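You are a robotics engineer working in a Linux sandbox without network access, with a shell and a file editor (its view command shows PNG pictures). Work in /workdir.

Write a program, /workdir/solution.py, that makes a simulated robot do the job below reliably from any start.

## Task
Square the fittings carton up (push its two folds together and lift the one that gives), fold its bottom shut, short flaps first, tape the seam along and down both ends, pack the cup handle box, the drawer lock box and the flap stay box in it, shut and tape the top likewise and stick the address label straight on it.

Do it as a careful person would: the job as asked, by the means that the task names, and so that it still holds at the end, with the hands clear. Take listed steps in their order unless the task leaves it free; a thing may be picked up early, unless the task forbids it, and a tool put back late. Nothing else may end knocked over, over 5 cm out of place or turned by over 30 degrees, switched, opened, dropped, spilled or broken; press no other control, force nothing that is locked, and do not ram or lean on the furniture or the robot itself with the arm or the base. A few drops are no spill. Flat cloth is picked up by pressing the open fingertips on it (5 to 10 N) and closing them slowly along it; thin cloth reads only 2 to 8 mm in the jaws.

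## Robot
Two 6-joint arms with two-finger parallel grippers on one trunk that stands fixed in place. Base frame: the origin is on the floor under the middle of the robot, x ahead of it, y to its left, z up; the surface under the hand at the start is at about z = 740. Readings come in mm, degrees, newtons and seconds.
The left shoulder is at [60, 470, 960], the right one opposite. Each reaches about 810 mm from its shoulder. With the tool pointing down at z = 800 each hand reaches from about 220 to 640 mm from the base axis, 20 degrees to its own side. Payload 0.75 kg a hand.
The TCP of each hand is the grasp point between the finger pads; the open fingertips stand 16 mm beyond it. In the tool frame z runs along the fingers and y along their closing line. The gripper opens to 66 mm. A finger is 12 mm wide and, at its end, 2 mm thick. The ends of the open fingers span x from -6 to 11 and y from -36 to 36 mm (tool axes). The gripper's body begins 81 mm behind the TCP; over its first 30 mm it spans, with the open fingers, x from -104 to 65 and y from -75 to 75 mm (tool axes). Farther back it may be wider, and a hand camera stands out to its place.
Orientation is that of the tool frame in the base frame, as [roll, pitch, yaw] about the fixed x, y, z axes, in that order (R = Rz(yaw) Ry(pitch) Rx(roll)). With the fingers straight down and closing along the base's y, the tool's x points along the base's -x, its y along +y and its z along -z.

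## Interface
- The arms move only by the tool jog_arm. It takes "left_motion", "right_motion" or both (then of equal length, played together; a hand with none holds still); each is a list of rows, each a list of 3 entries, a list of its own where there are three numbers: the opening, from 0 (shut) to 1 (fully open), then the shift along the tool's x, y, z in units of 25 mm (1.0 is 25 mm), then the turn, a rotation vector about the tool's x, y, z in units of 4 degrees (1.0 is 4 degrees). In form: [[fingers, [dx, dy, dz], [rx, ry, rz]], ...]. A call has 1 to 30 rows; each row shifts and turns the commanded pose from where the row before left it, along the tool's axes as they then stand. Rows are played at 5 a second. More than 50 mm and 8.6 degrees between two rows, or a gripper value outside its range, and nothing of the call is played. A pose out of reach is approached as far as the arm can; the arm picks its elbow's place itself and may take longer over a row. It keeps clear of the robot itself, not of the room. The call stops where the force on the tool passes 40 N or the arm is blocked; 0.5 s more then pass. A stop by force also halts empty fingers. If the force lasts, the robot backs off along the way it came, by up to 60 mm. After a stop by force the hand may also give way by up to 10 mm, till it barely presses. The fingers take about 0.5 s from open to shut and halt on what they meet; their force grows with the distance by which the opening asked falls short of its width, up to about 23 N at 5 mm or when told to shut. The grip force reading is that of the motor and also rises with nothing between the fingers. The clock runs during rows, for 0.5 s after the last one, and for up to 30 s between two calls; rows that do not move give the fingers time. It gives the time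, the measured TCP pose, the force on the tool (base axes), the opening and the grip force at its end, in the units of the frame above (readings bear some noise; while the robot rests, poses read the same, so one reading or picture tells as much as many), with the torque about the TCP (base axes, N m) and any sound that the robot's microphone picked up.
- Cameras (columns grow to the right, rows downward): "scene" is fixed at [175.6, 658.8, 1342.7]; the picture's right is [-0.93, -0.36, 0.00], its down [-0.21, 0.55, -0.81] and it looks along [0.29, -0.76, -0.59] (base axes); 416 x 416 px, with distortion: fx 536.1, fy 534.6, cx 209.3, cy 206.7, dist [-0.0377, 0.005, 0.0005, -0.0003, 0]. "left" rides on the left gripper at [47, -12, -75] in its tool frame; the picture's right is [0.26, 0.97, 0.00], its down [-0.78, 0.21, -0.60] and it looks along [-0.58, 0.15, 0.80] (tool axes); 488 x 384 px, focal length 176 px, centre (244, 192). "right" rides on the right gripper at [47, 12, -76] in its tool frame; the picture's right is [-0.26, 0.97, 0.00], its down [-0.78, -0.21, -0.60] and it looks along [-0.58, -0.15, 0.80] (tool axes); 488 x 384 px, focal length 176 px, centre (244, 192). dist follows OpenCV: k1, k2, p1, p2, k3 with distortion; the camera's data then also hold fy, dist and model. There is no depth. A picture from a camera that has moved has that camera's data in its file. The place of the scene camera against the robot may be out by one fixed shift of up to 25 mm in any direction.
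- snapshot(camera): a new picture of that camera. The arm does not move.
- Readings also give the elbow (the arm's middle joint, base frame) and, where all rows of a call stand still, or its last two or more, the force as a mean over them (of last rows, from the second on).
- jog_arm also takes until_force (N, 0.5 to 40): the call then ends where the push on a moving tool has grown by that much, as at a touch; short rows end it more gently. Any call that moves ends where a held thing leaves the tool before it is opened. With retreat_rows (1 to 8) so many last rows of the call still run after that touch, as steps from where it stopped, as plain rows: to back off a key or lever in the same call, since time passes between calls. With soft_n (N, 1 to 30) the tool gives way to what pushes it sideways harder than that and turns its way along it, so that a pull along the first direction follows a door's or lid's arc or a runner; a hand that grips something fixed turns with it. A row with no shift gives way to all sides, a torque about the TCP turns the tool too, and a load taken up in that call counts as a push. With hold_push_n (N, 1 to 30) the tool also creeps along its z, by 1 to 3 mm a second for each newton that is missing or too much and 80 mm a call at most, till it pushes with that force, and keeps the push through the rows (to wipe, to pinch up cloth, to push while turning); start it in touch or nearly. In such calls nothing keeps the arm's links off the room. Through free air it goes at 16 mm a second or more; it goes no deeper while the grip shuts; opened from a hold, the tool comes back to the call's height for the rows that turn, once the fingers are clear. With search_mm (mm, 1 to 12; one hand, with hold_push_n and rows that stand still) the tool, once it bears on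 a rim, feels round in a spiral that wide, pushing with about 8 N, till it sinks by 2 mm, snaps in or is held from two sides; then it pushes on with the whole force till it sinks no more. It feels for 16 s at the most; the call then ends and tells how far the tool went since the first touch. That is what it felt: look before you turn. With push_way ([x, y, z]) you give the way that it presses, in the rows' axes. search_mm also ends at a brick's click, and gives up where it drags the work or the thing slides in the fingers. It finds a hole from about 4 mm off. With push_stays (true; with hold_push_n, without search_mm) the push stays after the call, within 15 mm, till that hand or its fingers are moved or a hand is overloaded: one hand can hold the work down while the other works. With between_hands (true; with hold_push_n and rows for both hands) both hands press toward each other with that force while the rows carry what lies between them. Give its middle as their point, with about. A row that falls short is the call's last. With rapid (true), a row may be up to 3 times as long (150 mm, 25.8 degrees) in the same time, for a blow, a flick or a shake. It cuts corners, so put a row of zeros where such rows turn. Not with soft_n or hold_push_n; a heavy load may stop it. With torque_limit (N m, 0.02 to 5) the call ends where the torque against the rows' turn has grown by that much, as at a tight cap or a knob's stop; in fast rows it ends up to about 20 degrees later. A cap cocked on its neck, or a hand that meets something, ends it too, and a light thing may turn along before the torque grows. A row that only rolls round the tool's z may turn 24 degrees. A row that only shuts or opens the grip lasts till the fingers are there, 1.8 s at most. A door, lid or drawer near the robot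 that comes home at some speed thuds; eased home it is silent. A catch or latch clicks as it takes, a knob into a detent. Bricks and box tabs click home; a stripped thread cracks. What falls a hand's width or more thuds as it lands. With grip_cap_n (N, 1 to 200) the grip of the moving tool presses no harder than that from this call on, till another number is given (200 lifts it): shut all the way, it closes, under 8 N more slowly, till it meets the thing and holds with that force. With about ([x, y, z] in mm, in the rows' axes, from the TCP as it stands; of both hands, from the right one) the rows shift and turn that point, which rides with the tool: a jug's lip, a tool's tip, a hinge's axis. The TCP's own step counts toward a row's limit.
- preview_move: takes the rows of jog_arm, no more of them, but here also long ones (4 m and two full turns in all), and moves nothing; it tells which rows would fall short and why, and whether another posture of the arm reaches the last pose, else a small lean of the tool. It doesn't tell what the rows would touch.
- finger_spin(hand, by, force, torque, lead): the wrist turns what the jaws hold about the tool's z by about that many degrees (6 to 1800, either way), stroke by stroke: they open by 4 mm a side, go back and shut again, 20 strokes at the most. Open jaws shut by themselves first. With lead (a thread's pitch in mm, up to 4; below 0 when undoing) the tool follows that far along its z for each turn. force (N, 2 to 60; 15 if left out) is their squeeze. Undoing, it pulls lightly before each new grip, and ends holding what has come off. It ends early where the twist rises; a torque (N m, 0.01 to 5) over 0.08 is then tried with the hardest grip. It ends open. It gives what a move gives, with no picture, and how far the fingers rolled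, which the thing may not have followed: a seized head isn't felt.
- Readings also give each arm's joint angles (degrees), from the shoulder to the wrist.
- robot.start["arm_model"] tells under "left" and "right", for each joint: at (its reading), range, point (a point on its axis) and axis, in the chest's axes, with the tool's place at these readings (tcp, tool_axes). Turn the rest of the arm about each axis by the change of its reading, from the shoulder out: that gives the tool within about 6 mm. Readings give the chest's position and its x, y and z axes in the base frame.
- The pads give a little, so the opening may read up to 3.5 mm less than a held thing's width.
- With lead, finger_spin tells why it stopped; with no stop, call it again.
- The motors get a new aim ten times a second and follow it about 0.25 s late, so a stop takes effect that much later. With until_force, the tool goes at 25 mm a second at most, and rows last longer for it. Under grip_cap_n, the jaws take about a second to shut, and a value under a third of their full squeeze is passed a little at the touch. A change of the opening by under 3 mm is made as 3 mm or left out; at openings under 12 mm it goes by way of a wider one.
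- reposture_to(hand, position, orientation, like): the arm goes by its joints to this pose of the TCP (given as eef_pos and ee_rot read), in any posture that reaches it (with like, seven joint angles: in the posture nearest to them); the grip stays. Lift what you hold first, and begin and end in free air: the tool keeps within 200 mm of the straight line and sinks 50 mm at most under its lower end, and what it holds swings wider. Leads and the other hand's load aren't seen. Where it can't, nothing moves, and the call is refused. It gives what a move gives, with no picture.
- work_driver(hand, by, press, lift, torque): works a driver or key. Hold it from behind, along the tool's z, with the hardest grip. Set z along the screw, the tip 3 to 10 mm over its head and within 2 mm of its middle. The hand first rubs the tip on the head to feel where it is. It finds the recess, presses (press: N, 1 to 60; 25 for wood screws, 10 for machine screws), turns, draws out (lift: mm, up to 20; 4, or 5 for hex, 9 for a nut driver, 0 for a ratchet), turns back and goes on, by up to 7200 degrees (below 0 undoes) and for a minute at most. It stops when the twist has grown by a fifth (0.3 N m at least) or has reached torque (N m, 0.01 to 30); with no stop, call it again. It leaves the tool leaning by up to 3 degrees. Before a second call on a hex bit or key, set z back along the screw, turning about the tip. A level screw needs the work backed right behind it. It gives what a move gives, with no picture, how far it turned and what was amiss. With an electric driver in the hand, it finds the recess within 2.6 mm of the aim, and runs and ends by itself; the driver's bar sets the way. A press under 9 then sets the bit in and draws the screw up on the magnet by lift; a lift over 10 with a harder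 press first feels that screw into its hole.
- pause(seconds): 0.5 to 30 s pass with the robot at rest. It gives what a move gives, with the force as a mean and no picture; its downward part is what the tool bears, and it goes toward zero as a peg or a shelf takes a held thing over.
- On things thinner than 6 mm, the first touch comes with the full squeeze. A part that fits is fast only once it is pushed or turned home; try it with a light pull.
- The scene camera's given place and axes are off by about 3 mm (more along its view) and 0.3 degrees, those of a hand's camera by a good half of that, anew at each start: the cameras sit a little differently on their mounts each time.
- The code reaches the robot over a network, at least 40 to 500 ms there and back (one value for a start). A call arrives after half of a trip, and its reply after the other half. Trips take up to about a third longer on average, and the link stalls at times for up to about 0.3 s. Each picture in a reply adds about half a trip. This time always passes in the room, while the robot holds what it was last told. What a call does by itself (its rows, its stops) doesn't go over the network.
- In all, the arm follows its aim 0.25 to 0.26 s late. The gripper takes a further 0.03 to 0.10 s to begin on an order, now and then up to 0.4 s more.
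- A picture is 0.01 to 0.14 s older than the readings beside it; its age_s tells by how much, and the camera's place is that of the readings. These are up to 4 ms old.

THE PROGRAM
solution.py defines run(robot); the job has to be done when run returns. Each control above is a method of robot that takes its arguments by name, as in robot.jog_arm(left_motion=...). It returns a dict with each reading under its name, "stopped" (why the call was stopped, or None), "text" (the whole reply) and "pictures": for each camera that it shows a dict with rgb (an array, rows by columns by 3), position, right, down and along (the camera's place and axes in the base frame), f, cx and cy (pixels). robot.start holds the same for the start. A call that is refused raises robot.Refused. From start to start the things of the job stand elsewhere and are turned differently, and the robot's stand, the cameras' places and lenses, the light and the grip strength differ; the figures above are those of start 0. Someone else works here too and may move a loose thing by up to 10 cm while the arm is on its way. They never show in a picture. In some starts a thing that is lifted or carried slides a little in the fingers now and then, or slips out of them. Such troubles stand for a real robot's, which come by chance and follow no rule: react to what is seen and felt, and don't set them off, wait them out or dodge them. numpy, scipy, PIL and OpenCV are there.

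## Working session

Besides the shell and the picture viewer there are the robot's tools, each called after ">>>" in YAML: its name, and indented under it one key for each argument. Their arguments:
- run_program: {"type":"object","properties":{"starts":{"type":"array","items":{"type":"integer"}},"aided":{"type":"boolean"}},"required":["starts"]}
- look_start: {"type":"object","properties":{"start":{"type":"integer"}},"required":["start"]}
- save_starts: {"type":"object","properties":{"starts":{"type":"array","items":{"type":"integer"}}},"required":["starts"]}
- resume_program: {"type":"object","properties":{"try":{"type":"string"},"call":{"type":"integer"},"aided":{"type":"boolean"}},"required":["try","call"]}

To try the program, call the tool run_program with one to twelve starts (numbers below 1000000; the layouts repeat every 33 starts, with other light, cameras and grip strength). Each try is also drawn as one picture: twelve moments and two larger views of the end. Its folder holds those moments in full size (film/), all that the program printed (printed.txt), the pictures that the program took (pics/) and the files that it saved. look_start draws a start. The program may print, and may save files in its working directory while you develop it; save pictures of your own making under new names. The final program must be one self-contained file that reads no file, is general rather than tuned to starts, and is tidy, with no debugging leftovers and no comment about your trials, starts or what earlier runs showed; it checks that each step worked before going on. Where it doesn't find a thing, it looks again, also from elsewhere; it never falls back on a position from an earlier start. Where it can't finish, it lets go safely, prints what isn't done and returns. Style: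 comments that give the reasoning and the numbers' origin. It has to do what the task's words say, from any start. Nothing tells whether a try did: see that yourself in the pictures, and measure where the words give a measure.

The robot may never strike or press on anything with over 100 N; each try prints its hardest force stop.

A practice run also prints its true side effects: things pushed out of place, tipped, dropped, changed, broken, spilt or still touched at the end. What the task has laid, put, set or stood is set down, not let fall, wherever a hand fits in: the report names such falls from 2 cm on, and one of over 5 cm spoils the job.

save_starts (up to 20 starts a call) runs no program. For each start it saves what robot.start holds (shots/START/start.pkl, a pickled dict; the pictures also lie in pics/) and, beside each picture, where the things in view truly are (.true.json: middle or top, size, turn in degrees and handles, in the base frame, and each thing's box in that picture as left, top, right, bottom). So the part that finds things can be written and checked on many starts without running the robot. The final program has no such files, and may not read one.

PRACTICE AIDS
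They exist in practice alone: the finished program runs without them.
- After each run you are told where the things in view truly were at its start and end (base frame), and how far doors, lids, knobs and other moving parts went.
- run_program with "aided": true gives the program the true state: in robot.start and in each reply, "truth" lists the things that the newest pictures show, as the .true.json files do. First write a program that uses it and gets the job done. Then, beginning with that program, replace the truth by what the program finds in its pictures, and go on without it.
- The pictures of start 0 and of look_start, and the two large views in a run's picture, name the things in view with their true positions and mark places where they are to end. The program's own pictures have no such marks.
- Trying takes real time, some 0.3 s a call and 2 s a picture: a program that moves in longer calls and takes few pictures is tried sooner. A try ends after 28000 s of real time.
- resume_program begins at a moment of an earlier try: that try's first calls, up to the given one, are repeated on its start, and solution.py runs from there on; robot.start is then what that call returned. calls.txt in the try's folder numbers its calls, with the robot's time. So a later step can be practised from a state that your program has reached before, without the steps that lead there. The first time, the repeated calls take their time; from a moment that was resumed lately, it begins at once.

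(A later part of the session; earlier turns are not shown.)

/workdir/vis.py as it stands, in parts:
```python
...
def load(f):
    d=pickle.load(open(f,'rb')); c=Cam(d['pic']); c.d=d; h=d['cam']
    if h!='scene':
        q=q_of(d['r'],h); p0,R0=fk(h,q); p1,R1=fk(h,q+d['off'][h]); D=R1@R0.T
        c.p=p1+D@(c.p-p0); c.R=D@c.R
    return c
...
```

```bash
cd /workdir; ls; cat lib.py
```

```text
__pycache__
dry.py
exp.py
last.sh
lg.sh
lib.py
mont.py
pics
runs
shots
solution.py
start0
tmp
vis.py
import numpy as np, pickle, os, time
from scipy.spatial.transform import Rotation as Rot
np.set_printoptions(precision=2,suppress=True,linewidth=150)
HANDS=('left','right')
SH={'left':np.array([60,470,960.]),'right':np.array([60,-470,960.])}
SG={'left':-1,'right':1}
def unit(v): v=np.asarray(v,float); return v/np.linalg.norm(v)
def R_of(rpy): return Rot.from_euler('xyz',rpy,degrees=True).as_matrix()
def rot(axis,deg): return Rot.from_rotvec(unit(axis)*np.radians(deg)).as_matrix()
X,Y,Z=np.eye(3)
def frame(z,x=None,y=None):
    z=unit(z)
    if x is None: x=np.cross(y,z)
    x=np.array(x,float); x=unit(x-z*(x@z))
    return np.column_stack([x,np.cross(z,x),z])
def rx(a): c,s=np.cos(a),np.sin(a); return np.array([[1,0,0],[0,c,-s],[0,s,c]])
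def ry(a): c,s=np.cos(a),np.sin(a); return np.array([[c,0,s],[0,1,0],[-s,0,c]])
def rz(a): c,s=np.cos(a),np.sin(a); return np.array([[c,-s,0],[s,c,0],[0,0,1]])
LO=np.array([-175,-104,2,-175,-105,-175.]); HI=np.array([175,70,178,175,126,175.])
def fk(h,q,full=False):
    q=np.radians(q); s=SG[h]
    R1=rz(s*q[0]); R2=R1@ry(q[1]); el=SH[h]+R2@np.array([60,0,300.])
    R3=R2@ry(q[2]); w=el+R3[:,2]*300
    R4=R3@rz(s*q[3]); R5=R4@ry(q[4]); R6=R5@rz(s*q[5]); p=w+R6[:,2]*199.7
    if full: return p,R6,[SH[h],SH[h],el,el,w,w],[s*Z,R1[:,1],R2[:,1],s*R3[:,2],R4[:,1],s*R5[:,2]]
    return p,R6
def ik(h,p,R,near=None):
    s=SG[h]; w=np.asarray(p)-R[:,2]*199.7-SH[h]
    az=np.arctan2(w[1],w[0]); r=np.hypot(w[0],w[1]); d=np.hypot(r,w[2]); a=np.hypot(60,300)
    if d>a+300-0.01: return None
    q2=np.arctan2(r,w[2])-np.arccos((a*a+d*d-300**2)/(2*a*d))-np.arctan2(60,300)
    q3=np.pi-np.arccos((a*a+300**2-d*d)/(2*a*300))+np.arctan2(60,300)
    M=(rz(az)@ry(q2+q3)).T@R
    best=None
    for sg in (1,-1):
        q5=sg*np.arccos(np.clip(M[2,2],-1,1)); q4=np.arctan2(sg*M[1,2],sg*M[0,2]); q6=np.arctan2(sg*M[2,1],-sg*M[2,0])
        q=np.degrees([s*az,q2,q3,s*q4,q5,s*q6])
        c=np.abs(q-near).sum() if near is not None else abs(q[3])
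        if best is None or c<best[0]: best=(c,q)
    return best[1]
def margin(q): return -99 if q is None else min((q-LO).min(),(HI-q).min())
def q_of(r,h): q=r[h+'_joint angles']; return np.array(q[:2]+q[3:])
def interp(a,b,t):
    return (a[0]+(b[0]-a[0])*t, a[1]@Rot.from_rotvec(Rot.from_matrix(a[1].T@b[1]).as_rotvec()*t).as_matrix())
def tip(p,R,d=16,x=0,y=0): return np.asarray(p,float)-R@np.array([x,y,d])
def shoulder_load(h,q):
    p,R,pts,ax=fk(h,q,True); el,w=pts[2],pts[4]; rad=np.cross(ax[1],Z)
    return 9.81e-3*sum(m*((c-SH[h])@rad) for m,c in((0.8,SH[h]+(el-SH[h])*0.7),(0.75,(el+w)/2),(1.05,w+R[:,2]*66)))
OFF={27:dict(left=[-1.1,-0.3,0.1,2.1,1.0,1.2],right=[-1.4,0,-0.4,3.2,1.5,-1.6]),30:dict(left=[-.4,0,.3,1.5,-.5,3.6],right=[.6,-.1,.2,-1.6,-.1,0])}
LOG=None
def say(*a):
    global LOG
    if LOG is None: LOG=open('log.txt','w',buffering=1)
    print(*a,file=LOG)
class Bot:
    def __init__(s,robot,src=None,call=None,off=27):
        import glob
        s.robot=robot; s.r=robot.start; s.log=[]; s.off={h:np.array(OFF[off][h]) for h in HANDS}
        if src:
            L=pickle.load(open(glob.glob(f'/workdir/runs/{src}*/log.pkl')[0],'rb'))
            s.log=L[:call]; e=s.log[-1]; s.cmd=dict(e['cmd']); s.g=dict(e['g']); s.mem=e['mem']; s.aim=dict(e['aim']); s.dir=dict(e['dir']); s.q=dict(e['q'])
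            s.r=[x['r'] for x in s.log if 'left_eef_pos' in x['r']][-1]
        else:
            s.cmd={h:s.read(h) for h in HANDS}; s.g={h:1.0 for h in HANDS}; s.mem={}
            s.aim={h:s.pose(h) for h in HANDS}; s.dir={h:np.zeros(6) for h in HANDS}; s.q={h:q_of(s.r,h)+s.off[h] for h in HANDS}
        s.truth={t['name']:t for t in robot.start.get('truth',[])}
    def read(s,h): return np.array(s.r[h+'_eef_pos']),R_of(s.r[h+'_ee_rot'])
    def pose(s,h):
        q=q_of(s.r,h); p0,R0=fk(h,q); p1,R1=fk(h,q+s.off[h]); p,R=s.read(h); return p+p1-p0,R1@R0.T@R
    def call(s,name,**k):
        r=getattr(s.robot,name)(**k)
        if 'left_eef_pos' in r: s.r=r
        s.last=r
        for t in r.get('truth',[]): s.truth[t['name']]=t
        return r
    def rec(s,name,r):
        s.log.append(dict(name=name,cmd=dict(s.cmd),g=dict(s.g),mem=dict(s.mem),aim=dict(s.aim),dir=dict(s.dir),q=dict(s.q),r={k:v for k,v in r.items() if k!='pictures'}))
        pickle.dump(s.log,open('log.pkl','wb'))
    def snap(s,cam,tag=''):
        import cv2
        r=s.call('snapshot',camera=cam); s.rec('snapshot',r); p=r['pictures'][cam]
        n=len(s.log); os.makedirs('my',exist_ok=True)
        cv2.imwrite(f'my/{n:03d}_{cam}{tag}.png',p['rgb'][:,:,::-1])
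        pickle.dump(dict(pic=p,cam=cam,r={k:v for k,v in s.r.items() if k!='pictures'},truth=r.get('truth'),cmd=dict(s.cmd),off=s.off),open(f'my/{n:03d}_{cam}{tag}.pkl','wb'))
        return p
    def move(s,left=None,right=None,v=30,w=7,hold=1,quiet=False,**opt):
        """each a list of (p,R,g) waypoints in the true frame (entries may be None); lists are played together"""
        W={'left':left,'right':right}; W={h:([x] if isinstance(x,tuple) else x) for h,x in W.items() if x is not None}
        m=max(len(x) for x in W.values()); seq={h:[] for h in W}; cur={h:s.aim[h] for h in W}; g={h:s.g[h] for h in W}
        for i in range(m):
            n=1; tg={}
            for h in W:
                wp=W[h][min(i,len(W[h])-1)]; tg[h]=(np.array(cur[h][0] if wp[0] is None else wp[0],float),cur[h][1] if wp[1] is None else wp[1])
                if len(wp)>2 and wp[2] is not None: g[h]=wp[2]
                n=max(n,int(np.ceil(np.linalg.norm(tg[h][0]-cur[h][0])/v)),int(np.ceil(np.degrees(Rot.from_matrix(cur[h][1].T@tg[h][1]).magnitude())/w)))
            for h in W:
                seq[h]+=[interp(cur[h],tg[h],(k+1)/n)+(g[h],) for k in range(n)]; cur[h]=tg[h]
        for h in W: seq[h]+=[seq[h][-1]]*hold
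        N=len(next(iter(seq.values())))
        for k in range(0,N,30):
            a={}
            for h in W:
                rows=[]; p0,R0=s.cmd[h]; worst=99
                for p,R,gg in seq[h][k:k+30]:
                    s.aim[h]=(p,R); q=ik(h,p,R,s.q[h]); worst=min(worst,margin(q))
                    if q is None: raise RuntimeError(f'unreachable {h} {p}')
                    if q is not None:
                        s.dir[h]=d=np.clip(s.dir[h]+(q-s.q[h])/0.4,-1,1); s.q[h]=q; T=shoulder_load(h,q)
                        e=-d*np.array([.08,.065*T+.22,.42,.2,.2,.1]); e[1]+=.065*T-.1
                        p,R=fk(h,q-s.off[h]-e)
                    rows.append([float(gg),(R0.T@(p-p0)/25).tolist(),(Rot.from_matrix(R0.T@R).as_rotvec(degrees=True)/4).tolist()]); p0,R0=p,R
                if worst<1: say('  !! reach',h,round(worst),s.q[h])
                a[h+'_motion']=rows; s.cmd[h]=(p0,R0); s.g[h]=gg
            r=s.call('jog_arm',**a,**opt)
            if r['stopped']:
                say('  STOP',r['stopped'])
                for h in HANDS: s.sync(h)
            extra=[k for k in r if not any(k.startswith(x) for x in ('left_','right_','chest','clock','text','stopped','truth','pictures','stops so','left joints','right joints'))]
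            if extra: say('  ',{k:r[k] for k in extra})
            s.rec('jog',r)
            if r['stopped']: break
        if not quiet:
            say(f"#{len(s.log)} t={r['clock']}",' | '.join(f"{h[0]} {s.aim[h][0].round()} err {(s.pose(h)[0]-s.aim[h][0]).round(1)} a{np.degrees(Rot.from_matrix(s.pose(h)[1]@s.aim[h][1].T).magnitude()):.1f} F {np.round(r.get(h+'_mean force',r[h+'_wrist_force']))} o {r[h+'_opening']}" for h in W))
        return r
    def sync(s,h): s.cmd[h]=s.read(h); s.aim[h]=s.pose(h); s.q[h]=q_of(s.r,h)+s.off[h]
    def pause(s,t):
        r=s.call('pause',seconds=t); s.rec('pause',r); return r
    def show(s):
        o=[]
        for t in sorted(s.last.get('truth',[]),key=lambda t:t['name']):
            n=t['name']
            if 'now' in t: o.append(n.replace('fittings carton ','').replace(' flap','').replace(' bottom','B').replace(' top','T').replace(' wall','W')+'=%g'%t['now'])
            elif n in('fittings carton','red tape gun'): o.append(f"{n[-6:]} {np.array(t['centre'])} yaw {t['yaw']} tilt {t['tilt']}")
        say('   truth:','; '.join(o))
def lean(d,t,flip=False):
    d=unit(d); t=np.radians(t); return frame(d*np.sin(t)-Z*np.cos(t),(d*np.cos(t)+Z*np.sin(t))*(1 if flip else -1))
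```

```bash
cd /workdir; cat exp.py; cat solution.py; cat vis.py; cat dry.py; cat lg.sh last.sh mont.py
```

```text
from lib import *
def down(yaw): return frame(-Z,y=[np.cos(np.radians(yaw)),np.sin(np.radians(yaw)),0])
def best_down(h,p,yaw):
    return min((down(yaw),down(yaw+180)),key=lambda R:abs(ik(h,p,R)[5]))
def park(b,name,to,yaw):
    for _ in range(3):
        t=b.truth[name]; c=np.array(t['centre']); R=best_down('left',c,t['yaw']+90); c[2]=765
        b.move(left=[(c+[0,0,90],R,1.0)],quiet=True); b.move(left=(c,R),v=15,quiet=True)
        if np.linalg.norm((b.truth[name]['centre']-c)[:2])<6: break
        b.move(left=[(c+[0,0,90],R,1.0)],quiet=True)
    b.move(left=(c,R,0.0),hold=3,quiet=True)
    p=np.array([*to,765.]); R2=best_down('left',p,yaw+90)
    b.move(left=[(c+[0,0,70],R),(p+[0,0,70],R2),(p+Z*20,R2)],quiet=True); b.move(left=[(p,R2),(p,R2),(p,R2,1.0)],v=10,hold=3,quiet=True); b.move(left=(p+[0,0,100],R2),quiet=True)
def carton(b):
    t=b.truth['fittings carton']; return np.array(t['centre']),b.truth['fittings carton left wall']['now']
def look(b,h,target,frm,up,d=130,tilt=52):
    """camera at target+frm*d; target lands in the upper half of the picture; up: where the picture's top points"""
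    v=unit(frm); R=frame(-v,up)@rot(Y,tilt); p=np.asarray(target)+v*d-R@np.array([47,12*SG[h],-76])
    return p,R
def gun(b,cam='right'):
    b.snap(cam); t=b.truth['red tape gun']; p,R=b.pose('right')
    c=R.T@(np.array(t['centre'])-p); h=R.T@(np.array(t['handles'][0])-p); d=c-h
    say('   gun',t['centre'],t['yaw'],t['tilt'],'in tool: h',h.round(1),'c-h',d.round(1),'pivot %.1f inplane %.1f'%(np.degrees(np.arctan2(d[0],d[2])),np.degrees(np.arcsin(d[1]/np.linalg.norm(d)))))
def gunpose(b):
    t=b.truth['red tape gun']; return t
ROLLER=np.array([236,-32.5,0.])
def grab_gun(b,beta=50,x0=20,H=np.array([315,-599,769.]),yaw=10):
    a=np.radians(yaw); hd=np.array([np.cos(a),np.sin(a),0]); side=np.cross(Z,hd); Rg=np.column_stack([hd,side,Z])
    G=H+hd*x0-Z*7; R=lean(hd,beta)
    b.move(right=(G+Z*110,R)); b.move(right=[(G+Z*30,R)],v=20); b.move(right=[(G,R)],v=10,hold=2); b.move(right=(G,R,0.0),hold=5,grip_cap_n=200)
    p,Rt=b.pose('right'); p=p+side*((H-p)@side)
    b.mem['gr']=(Rg.T@(p-H),Rg.T@R)
    P=H+hd*248; P[2]=740
    b.move(right=[(P+rot(side,an)@(G-P)+Z*2,rot(side,an)@R) for an in range(10,61,10)],v=15,w=4)
    b.move(right=(b.aim['right'][0]+Z*30-hd*30,None))
def gunat(b,roller,u,alpha):
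    """hand pose for the roller's centre, travel direction u, gun angle alpha (0: head along u, -90: head down)"""
    u=unit(u); a=np.radians(alpha); x=u*np.cos(a)+Z*np.sin(a); y=u*np.sin(a)-Z*np.cos(a); Rg=np.column_stack([x,y,np.cross(x,y)])
    g,Rr=b.mem['gr']; return np.asarray(roller,float)+Rg@(g-ROLLER),Rg@Rr
def gun2(b,cam='right'):
    b.snap(cam); t=b.truth['red tape gun']; p,R=b.pose('right'); g,Rr=b.mem['gr']; Rg=R@Rr.T; o=p-Rg@g
    c=Rg.T@(np.array(t['centre'])-o); h=Rg.T@(np.array(t['handles'][0])-o); d=c-h
    say('   gun',t['centre'],'slip h',h.round(1),'out %.1f in %.1f'%(np.degrees(np.arctan2(d[2],d[0])),np.degrees(np.arctan2(d[1],d[0]))-10.3))
def square(b,x,yA):
    RL=lean(-Y,48); RR=lean(Y,40)
    A=np.array([x,yA+2,746.]); B=np.array([x,yA-372,745.]); C=np.array([x,yA-220,743.])
    b.move(left=(tip(A+[0,10,120],RL),RL),right=(tip(B+[0,-15,120],RR),RR),quiet=True)
    b.move(left=(tip(A+[0,12,0],RL),RL),right=(tip(B+[0,-15,0],RR),RR),v=15,hold=0,quiet=True)
    b.move(left=(tip(A+[0,-10,0],RL),RL),right=(tip(B+[0,10,0],RR),RR),v=5,hold=1,quiet=True)
    def at(th,r=150): t=np.radians(th); return C+np.array([0,-r*np.cos(t),r*np.sin(t)])
    b.move(right=[(tip(at(th)+Y*dy,RR),RR) for th,dy in ((10,20),(20,20),(30,20),(40,15),(50,5),(70,0),(85,0),(97,0))],v=8); b.show()
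    b.move(right=[(tip(at(th),RR),RR) for th in (85,70,55,40)]+[(tip(at(40,190),RR),RR)],v=12); b.show()
    return A
def overbend(b,x,A):
    PR=lambda y,z,t:(tip([x,y,z],lean(Y,t)),lean(Y,t))
    c,th=carton(b)
    def P(th,dz=0,dy=0): t=np.radians(th); return PR(c[1]-60-150*np.cos(t)+dy,747+150*np.sin(t)+dz+2,25)
    b.move(right=[(b.aim['right'][0]+Z*60,None),P(th,30)],quiet=True); b.move(right=[P(th,-3)],v=8); b.show()
    b.move(right=[P(a,-4,5) for a in np.linspace(th,88,6)],v=8); b.show()
    RL=b.aim['left'][1]; b.move(left=[(tip(A+[0,70,20],RL),RL),(tip(A+[0,140,140],RL),RL)]); b.show()
    b.move(right=[P(a,-4) for a in np.linspace(88,136,8)],v=8); b.show()
    b.move(right=[P(a,4) for a in np.linspace(134,90,8)]+[P(90,40)],v=12,hold=3); b.show()
def clamp_pose(h,c,ang,lam,gap):
    s=-SG[h]; Q=rot(Y,ang); R=Q@lean(-s*Y,90-lam); return tip(np.asarray(c,float)+Y*s*gap,R),R
def squeeze(b,x,yC,th,gam,e,push=3):
    C=np.array([x,yC,743.]); g=np.radians(gam); w=np.radians(th-gam); wall=np.array([0,-np.cos(w),np.sin(w)])
    A=C+222*np.array([0,np.cos(g),np.sin(g)])+wall*7; B=C+150*wall; d=unit(B-A)
    RL=lean(-Y,90-e); RR=lean(Y,40+gam*0.7)
    return (tip(A+d*push,RL,x=-6),RL),(tip(B-d*push,RR),RR)
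def flap_pose(h,c,u,a,r=48,zh=913,ln=18,off=4):
    s=-SG[h]; a=np.radians(a); o=u*s; R=rot(np.cross(Z,o),ln)@frame(-Z,-np.cross(u,Z))
    return tip(np.array([c[0],c[1],zh])+o*111+r*(Z*np.cos(a)-o*np.sin(a))+off*(o*np.cos(a)+Z*np.sin(a)),R),R,0.0
import sys; sys.path.insert(0,'/workdir')
from exp import *
def run(robot):
    b=Bot(robot,'023',58)
    both=lambda f,L,**k: b.move(**{h:[f(h,*a) for a in L] for h in HANDS},**k)
    S=np.array([347,-149,870.]); u=unit([0.035,1,0])
    both(clamp_pose,[(S+Z*100,0,30,175)],quiet=True)
    fl=lambda h,a,r=48,off=4: flap_pose(h,S,u,a,r,off=off)
    both(fl,[(0,55,40)],quiet=True); b.snap('scene'); b.snap('left')
    both(fl,[(0,55,15)]+[(a,) for a in range(15,61,15)],v=10); b.show()
    both(fl,[(30,),(0,55,15)],v=10,hold=3,quiet=True); b.show()
    for top in (90,115,135):
        both(fl,[(a,) for a in np.linspace(15,top,8)],v=10); b.show()
        if top==135: b.snap('scene')
        both(fl,[(a,) for a in np.linspace(top,15,8)],v=12,hold=3,quiet=True); b.show()
    b.pause(10); b.snap('scene'); b.show()
from lib import *
import cv2
from scipy.optimize import least_squares
from scipy.ndimage import map_coordinates
class Cam:
    def __init__(s,pic):
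        s.rgb=pic['rgb']; s.p=np.array(pic['position'],float)
        U,_,V=np.linalg.svd(np.column_stack([pic['right'],pic['down'],pic['along']])); s.R=U@V
        s.f=np.array([pic['f'],pic.get('fy',pic['f'])]); s.c=np.array([pic['cx'],pic['cy']]); s.k=pic.get('dist')
    def proj(s,P,p=None,R=None):
        p=s.p if p is None else p; R=s.R if R is None else R
        q=(np.asarray(P)-p)@R; z=np.maximum(q[...,2:],5); u=q[...,:2]/z
        if s.k is not None:
            r2=np.minimum((u**2).sum(-1,keepdims=True),2); u=u*(1+s.k[0]*r2+s.k[1]*r2*r2)
        return u*s.f+s.c-0.5
    def ray(s,uv):
        u=(np.asarray(uv,float)+0.5-s.c)/s.f
        if s.k is not None:
            u0=u.copy()
            for _ in range(4): r2=(u**2).sum(-1,keepdims=True); u=u0/(1+s.k[0]*r2+s.k[1]*r2*r2)
        return np.concatenate([u,np.ones(u.shape[:-1]+(1,))],-1)@s.R.T
    def on_z(s,uv,z):
        d=s.ray(uv); return s.p+d*((z-s.p[2])/d[...,2:])
def chroma(rgb):
    a=cv2.GaussianBlur(rgb.astype(np.float32),(0,0),0.6)+4; L=np.log(a)
    lum=a.mean(2); rb=L[...,0]-L[...,2]; gm=L[...,1]-(L[...,0]+L[...,2])/2
    m=(lum>np.percentile(lum,60))&(np.abs(rb)<0.35)&(np.abs(gm)<0.15)
    return lum,rb-np.median(rb[m]),gm-np.median(gm[m])
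def samp(im,uv): return map_coordinates(im,[uv[...,1],uv[...,0]],order=1,mode='constant',cval=np.nan)
def load(f):
    d=pickle.load(open(f,'rb')); c=Cam(d['pic']); c.d=d; h=d['cam']
    if h!='scene':
        q=q_of(d['r'],h); p0,R0=fk(h,q); p1,R1=fk(h,q+d['off'][h]); D=R1@R0.T
        c.p=p1+D@(c.p-p0); c.R=D@c.R
    return c
def ortho(c,o,ex,ey,w,hh,res=0.4,grid=10):
    """picture of the plane through o; ex to the right, ey up"""
    u,v=np.meshgrid((np.arange(int(w/res))+.5)*res-w/2,hh/2-(np.arange(int(hh/res))+.5)*res)
    P=np.asarray(o,float)+u[...,None]*np.asarray(ex)+v[...,None]*np.asarray(ey); uv=c.proj(P).astype(np.float32)
    im=cv2.remap(c.rgb[:,:,::-1].copy(),uv[...,0],uv[...,1],cv2.INTER_CUBIC)
    if grid:
        for a in np.arange(-(w//2//grid),w//2//grid+1)*grid:
            for b in np.arange(-(hh//2//grid),hh//2//grid+1)*grid:
                cv2.circle(im,(int((a+w/2)/res),int((hh/2-b)/res)),3 if a==0 and b==0 else 1,(255,0,255) if a%(5*grid)==0 or b%(5*grid)==0 else (255,255,0),-1)
    return im
"""kinematic dry run: python3 dry.py [start] [run call]"""
import sys,os,pickle,glob,runpy,copy
sys.path.insert(0,'/workdir')
from lib import *
import lib
class Fake:
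    class Refused(Exception): pass
    def __init__(s,start,run=None,call=None):
        s.start=pickle.load(open(f'/workdir/shots/{start}/start.pkl','rb')); s.pics=s.start['pictures']
        import json
        s.truth={}
        for f in glob.glob(f'/workdir/shots/{start}/pics/*.true.json'):
            for t in json.load(open(f))['things']: s.truth[t['name']]=t
        s.truth.setdefault('red tape gun',dict(name='red tape gun',centre=[404,-566,769],yaw=10,tilt=0,handles=[[315,-599,769]]))
        s.r={k:v for k,v in s.start.items() if k!='pictures'}
        s.cmd={h:(np.array(s.r[h+'_eef_pos']),R_of(s.r[h+'_ee_rot'])) for h in HANDS}
        if run:
            L=pickle.load(open(glob.glob(f'/workdir/runs/{run}*/log.pkl')[0],'rb'))[:call]; s.cmd=dict(L[-1]['cmd'])
            s.r=dict([x['r'] for x in L if 'left_eef_pos' in x['r']][-1])
            for x in L:
                for t in x['r'].get('truth') or []: s.truth[t['name']]=t
        s.r['truth']=list(s.truth.values()); s.r['stopped']=None; s.start=dict(s.r,pictures=s.pics)
        for k in list(s.r):
            if 'reach' in k or 'stops' in k or k=='arm_model': del s.r[k]
    def jog_arm(s,left_motion=None,right_motion=None,**k):
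        s.r=dict(s.r)
        for h,rows in(('left',left_motion),('right',right_motion)):
            if not rows: continue
            p,R=s.cmd[h]; q=q_of(s.r,h)
            for g,d,w in rows:
                lim=3 if k.get('rapid') else 1
                if np.linalg.norm(d)>2*lim or np.linalg.norm(w)>2.15*lim and not(np.hypot(w[0],w[1])<1e-6 and abs(w[2])<6): raise s.Refused(f'row too long {d} {w}')
                p=p+R@np.array(d)*25; R=R@Rot.from_rotvec(np.array(w)*4,degrees=True).as_matrix(); q1=ik(h,p,R,q); q=q if q1 is None else q1
            s.cmd[h]=(p,R); s.r[h+'_eef_pos']=p.tolist(); s.r[h+'_ee_rot']=Rot.from_matrix(R).as_euler('xyz',degrees=True).tolist(); s.r[h+'_joint angles']=[q[0],q[1],0,*q[2:]]
        return s.r
    def pause(s,**k): return s.r
    def snapshot(s,camera): return dict(s.r,pictures={camera:s.pics[camera]})
if __name__=='__main__':
    a=sys.argv[1:]; os.makedirs('/workdir/tmp/dry',exist_ok=True); os.chdir('/workdir/tmp/dry')
    try: runpy.run_path('/workdir/solution.py')['run'](Fake(int(a[0]) if a else 27,*( (a[1],int(a[2])) if len(a)>1 else ())))
    finally:
        L=open('log.txt').read().splitlines() if os.path.exists('log.txt') else []
        for i,l in enumerate(L):
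            if '!!' in l: print(l,'@',L[min(i+1,len(L)-1)][:60])
        print('dry lines',len(L))
#!/bin/bash
d=$(/workdir/last.sh); cat $d/log.txt | sed 's/; pe gun.*//; s/backW=[-0-9.]*; //; s/; rightW=[-0-9.]*//; s/[a-z]*[BT]=-\?0\(\.1\)\?\(; \|$\)//g' | cut -c1-200
#!/bin/bash
ls -d /workdir/runs/[0-9]* | sort | tail -1
import sys,cv2,numpy as np
# usage: mont.py out scale cols files...
out,sc,cols=sys.argv[1],float(sys.argv[2]),int(sys.argv[3]); fs=sys.argv[4:]
ims=[]
for f in fs:
    a=cv2.imread(f); a=cv2.resize(a,None,fx=sc,fy=sc,interpolation=cv2.INTER_CUBIC if sc>1 else cv2.INTER_AREA)
    cv2.putText(a,f.split('/')[-1][:-4],(4,14),0,0.5,(0,255,255),1); ims.append(a)
H=max(a.shape[0] for a in ims); W=max(a.shape[1] for a in ims)
rows=(len(ims)+cols-1)//cols
M=np.zeros((rows*H,cols*W,3),np.uint8)
for i,a in enumerate(ims): M[i//cols*H:i//cols*H+a.shape[0],i%cols*W:i%cols*W+a.shape[1]]=a
cv2.imwrite(out,M)
```

View /workdir/start0/pics/000_scene.png

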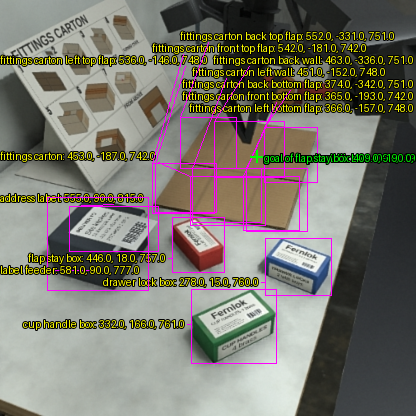

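```bash
cd /workdir; ls runs/024_start27 runs/024_start27/my runs/024_start27/film; cat tmp/srch.py; python3 - <<'E'
import pickle
L=pickle.load(open('runs/024_start27/log.pkl','rb'))
for t in L[-1]['r']['truth']: print(t)
E
```

```text
runs/024_start27:
calls.txt
film
film.png
log.pkl
log.txt
my
pics
printed.txt
solution.py

runs/024_start27/film:
00_96s.png
01_102s.png
02_112s.png
03_142s.png
04_155s.png
05_160s.png
06_169s.png
07_178s.png
08_182s.png
09_197s.png
10_197s.png
11_197s.png

runs/024_start27/my:
061_scene.pkl
061_scene.png
062_left.pkl
062_left.png
070_scene.pkl
070_scene.png
073_scene.pkl
073_scene.png
import sys; sys.path.insert(0,'/workdir')
from exp import *
import itertools
class B: pass
b=B(); b.mem={}
def grasp(beta,flip,x0): return np.array([x0,0,-7.]),lean(X,beta,flip)
def path(c,psi,top,a0=-100,a1=-135):
    u=np.array([np.cos(np.radians(psi)),np.sin(np.radians(psi)),0]); C=np.array([*c,top])
    L=[(-135,-55,a0),(-124,-55,a0),(-124,0,a0),(-110,12,a0),(-50,12,a0),(0,12,a0),(60,12,(a0+a1)/2),(110,12,a1),(124,0,a1),(124,-55,a1),(124,-55,a1+20),(160,-40,a1+20)]
    return [gunat(b,C+u*s+Z*z,u,a) for s,z,a in L]
def score(P,h='right'):
    best=-99
    for q0 in ([0,0,90,0,60,0],[0,0,90,0,-60,0],[0,0,90,90,60,-90],[0,0,90,-90,60,90]):
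        q=np.array(q0,float); m=99; Q=[]
        for i,(p,R) in enumerate(P):
            q1=ik(h,p,R,q)
            if q1 is None: return -99,None
            if i and np.abs(q1-q).max()>50: m=min(m,-50)
            q=q1; w=p-R[:,2]*200-SH[h]; Q.append(q)
            m=min(m,margin(q),abs(q[4])-10,(600-np.linalg.norm(w))/2,(np.hypot(w[0],w[1])-150)/2)
        if m>best: best=m; BQ=Q
    return best,BQ
if __name__=='__main__':
  for beta,flip in((50,False),(35,False),(45,True),(30,True)):
    b.mem['gr']=grasp(beta,flip,30); print('beta',beta,'flip',flip)
    for psi in (90,105,120,135,150,165,180,195,210):
        print(psi,' '.join('%4d'%min(score(path((x,y),psi,t))[0] for t in(920,845)) for x in(340,400) for y in(-50,-100,-150,-200,-250)))
{'name': 'fittings carton', 'centre': [275.0, -146.0, 866.0], 'size': [220.0, 101.0, 4.0], 'yaw': -91.0, 'tilt': 90, 'foot_top_z': [816.0, 917.0]}
{'name': 'fittings carton inside', 'top': [352.0, -148.0, 911.0], 'size': [208.0, 138.0], 'yaw': -91.0}
{'name': 'drawer lock box', 'centre': [448.0, 346.0, 760.0], 'size': [85.0, 52.0, 40.0], 'yaw': 1.0, 'tilt': 0, 'foot_top_z': [740.0, 780.0]}
{'name': 'flap stay box', 'centre': [339.0, 347.0, 757.0], 'size': [90.0, 45.0, 35.0], 'yaw': -180.0, 'tilt': 0, 'foot_top_z': [740.0, 775.0]}
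{'name': 'address label', 'centre': [505.0, 140.0, 815.0], 'size': [76.0, 114.0, 0.0], 'yaw': -90.0, 'tilt': 0, 'foot_top_z': [814.0, 816.0]}
{'name': 'fittings carton right bottom flap', 'centre': [351.0, -227.0, 929.0], 'handles': [[329.0, -198.0, 941.0]], 'moves': 'turns', 'axis': [-1.0, 0.06, 0.0], 'pivot': [349.0, -262.0, 913.0], 'now': 66.3, 'shut_open': [90.0, 0.0]}
{'name': 'fittings carton left bottom flap', 'centre': [353.0, -72.0, 931.0], 'handles': [[375.0, -100.0, 945.0]], 'moves': 'turns', 'axis': [1.0, -0.06, 0.0], 'pivot': [355.0, -38.0, 913.0], 'now': 62.3, 'shut_open': [90.0, 0.0]}
{'name': 'fittings carton right wall', 'centre': [349.0, -262.0, 866.0], 'moves': 'turns', 'axis': [0.0, 0.0, 1.0], 'pivot': [274.0, -256.0, 866.0], 'now': 88.0, 'shut_open': [90.0, 0.0]}
{'name': 'fittings carton left wall', 'centre': [355.0, -38.0, 866.0], 'moves': 'turns', 'axis': [0.0, 0.0, 1.0], 'pivot': [430.0, -45.0, 866.0], 'now': 88.0, 'shut_open': [90.0, 0.0]}
{'name': 'fittings carton front bottom flap', 'centre': [275.0, -146.0, 955.0], 'handles': [[276.0, -110.0, 985.0]], 'moves': 'turns', 'axis': [0.03, 1.0, 0.0], 'pivot': [275.0, -146.0, 917.0], 'now': 0.1, 'shut_open': [90.0, 0.0]}
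{'name': 'fittings carton back bottom flap', 'centre': [429.0, -155.0, 955.0], 'handles': [[428.0, -190.0, 985.0]], 'moves': 'turns', 'axis': [-0.03, -1.0, 0.0], 'pivot': [429.0, -155.0, 917.0], 'now': -0.1, 'shut_open': [90.0, 0.0]}
{'name': 'fittings carton back wall', 'centre': [429.0, -155.0, 866.0], 'moves': 'turns', 'axis': [0.0, 0.0, 1.0], 'pivot': [424.0, -265.0, 866.0], 'now': 92.0, 'shut_open': [90.0, 0.0]}
{'name': 'fittings carton right top flap', 'centre': [349.0, -262.0, 782.0], 'handles': [[349.0, -262.0, 752.0]], 'moves': 'turns', 'axis': [1.0, -0.06, 0.0], 'pivot': [349.0, -262.0, 820.0], 'now': -0.0, 'shut_open': [90.0, 0.0]}
{'name': 'fittings carton left top flap', 'centre': [355.0, -38.0, 782.0], 'handles': [[355.0, -38.0, 752.0]], 'moves': 'turns', 'axis': [-1.0, 0.06, 0.0], 'pivot': [355.0, -38.0, 820.0], 'now': -0.0, 'shut_open': [90.0, 0.0]}
{'name': 'fittings carton front top flap', 'centre': [276.0, -146.0, 778.0], 'handles': [[277.0, -146.0, 748.0]], 'moves': 'turns', 'axis': [-0.03, -1.0, 0.0], 'pivot': [275.0, -146.0, 816.0], 'now': 1.4, 'shut_open': [90.0, 0.0]}
{'name': 'fittings carton back top flap', 'centre': [428.0, -155.0, 778.0], 'handles': [[428.0, -155.0, 748.0]], 'moves': 'turns', 'axis': [0.03, 1.0, 0.0], 'pivot': [429.0, -155.0, 816.0], 'now': 0.3, 'shut_open': [90.0, 0.0]}
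```

```bash
cd /workdir; python3 mont.py tmp/m.png 1.3 2 runs/024_start27/my/073_scene.png runs/024_start27/film/11_197s.png; python3 - <<'E'
import pickle
r=pickle.load(open('/workdir/shots/27/start.pkl','rb'))
print(r['text'][:3000])
E
```

```text
clock: 0.0
left_eef_pos: [264.9, 115.8, 1065.7]
left_ee_rot: [179.1, -0.4, 179.8]
left_wrist_force: [0.5, -0.3, -0.2]
left_torque: [0.01, 0.02, 0.0]
left_opening: 65.9
left_gripper_force: 0.1
left_joint angles: [60.0, 10.5, 0.0, 75.4, 0.0, 95.1, 59.8]
left_elbow: [117.0, 372.1, 1244.0]
right_eef_pos: [356.0, -218.4, 1058.4]
right_ee_rot: [-179.4, -0.6, -179.9]
right_wrist_force: [0.0, 0.3, -0.2]
right_torque: [-0.01, 0.02, 0.02]
right_opening: 65.9
right_gripper_force: 0.1
right_joint angles: [40.4, 6.2, 0.0, 82.6, -0.1, 92.0, 40.3]
right_elbow: [130.1, -411.1, 1252.0]
chest position: [0.0, 0.0, 959.9]
chest axes: [[1.0, -0.0002, 0.0], [0.0002, 1.0, 0.0], [0.0, 0.0, 1.0]]
```

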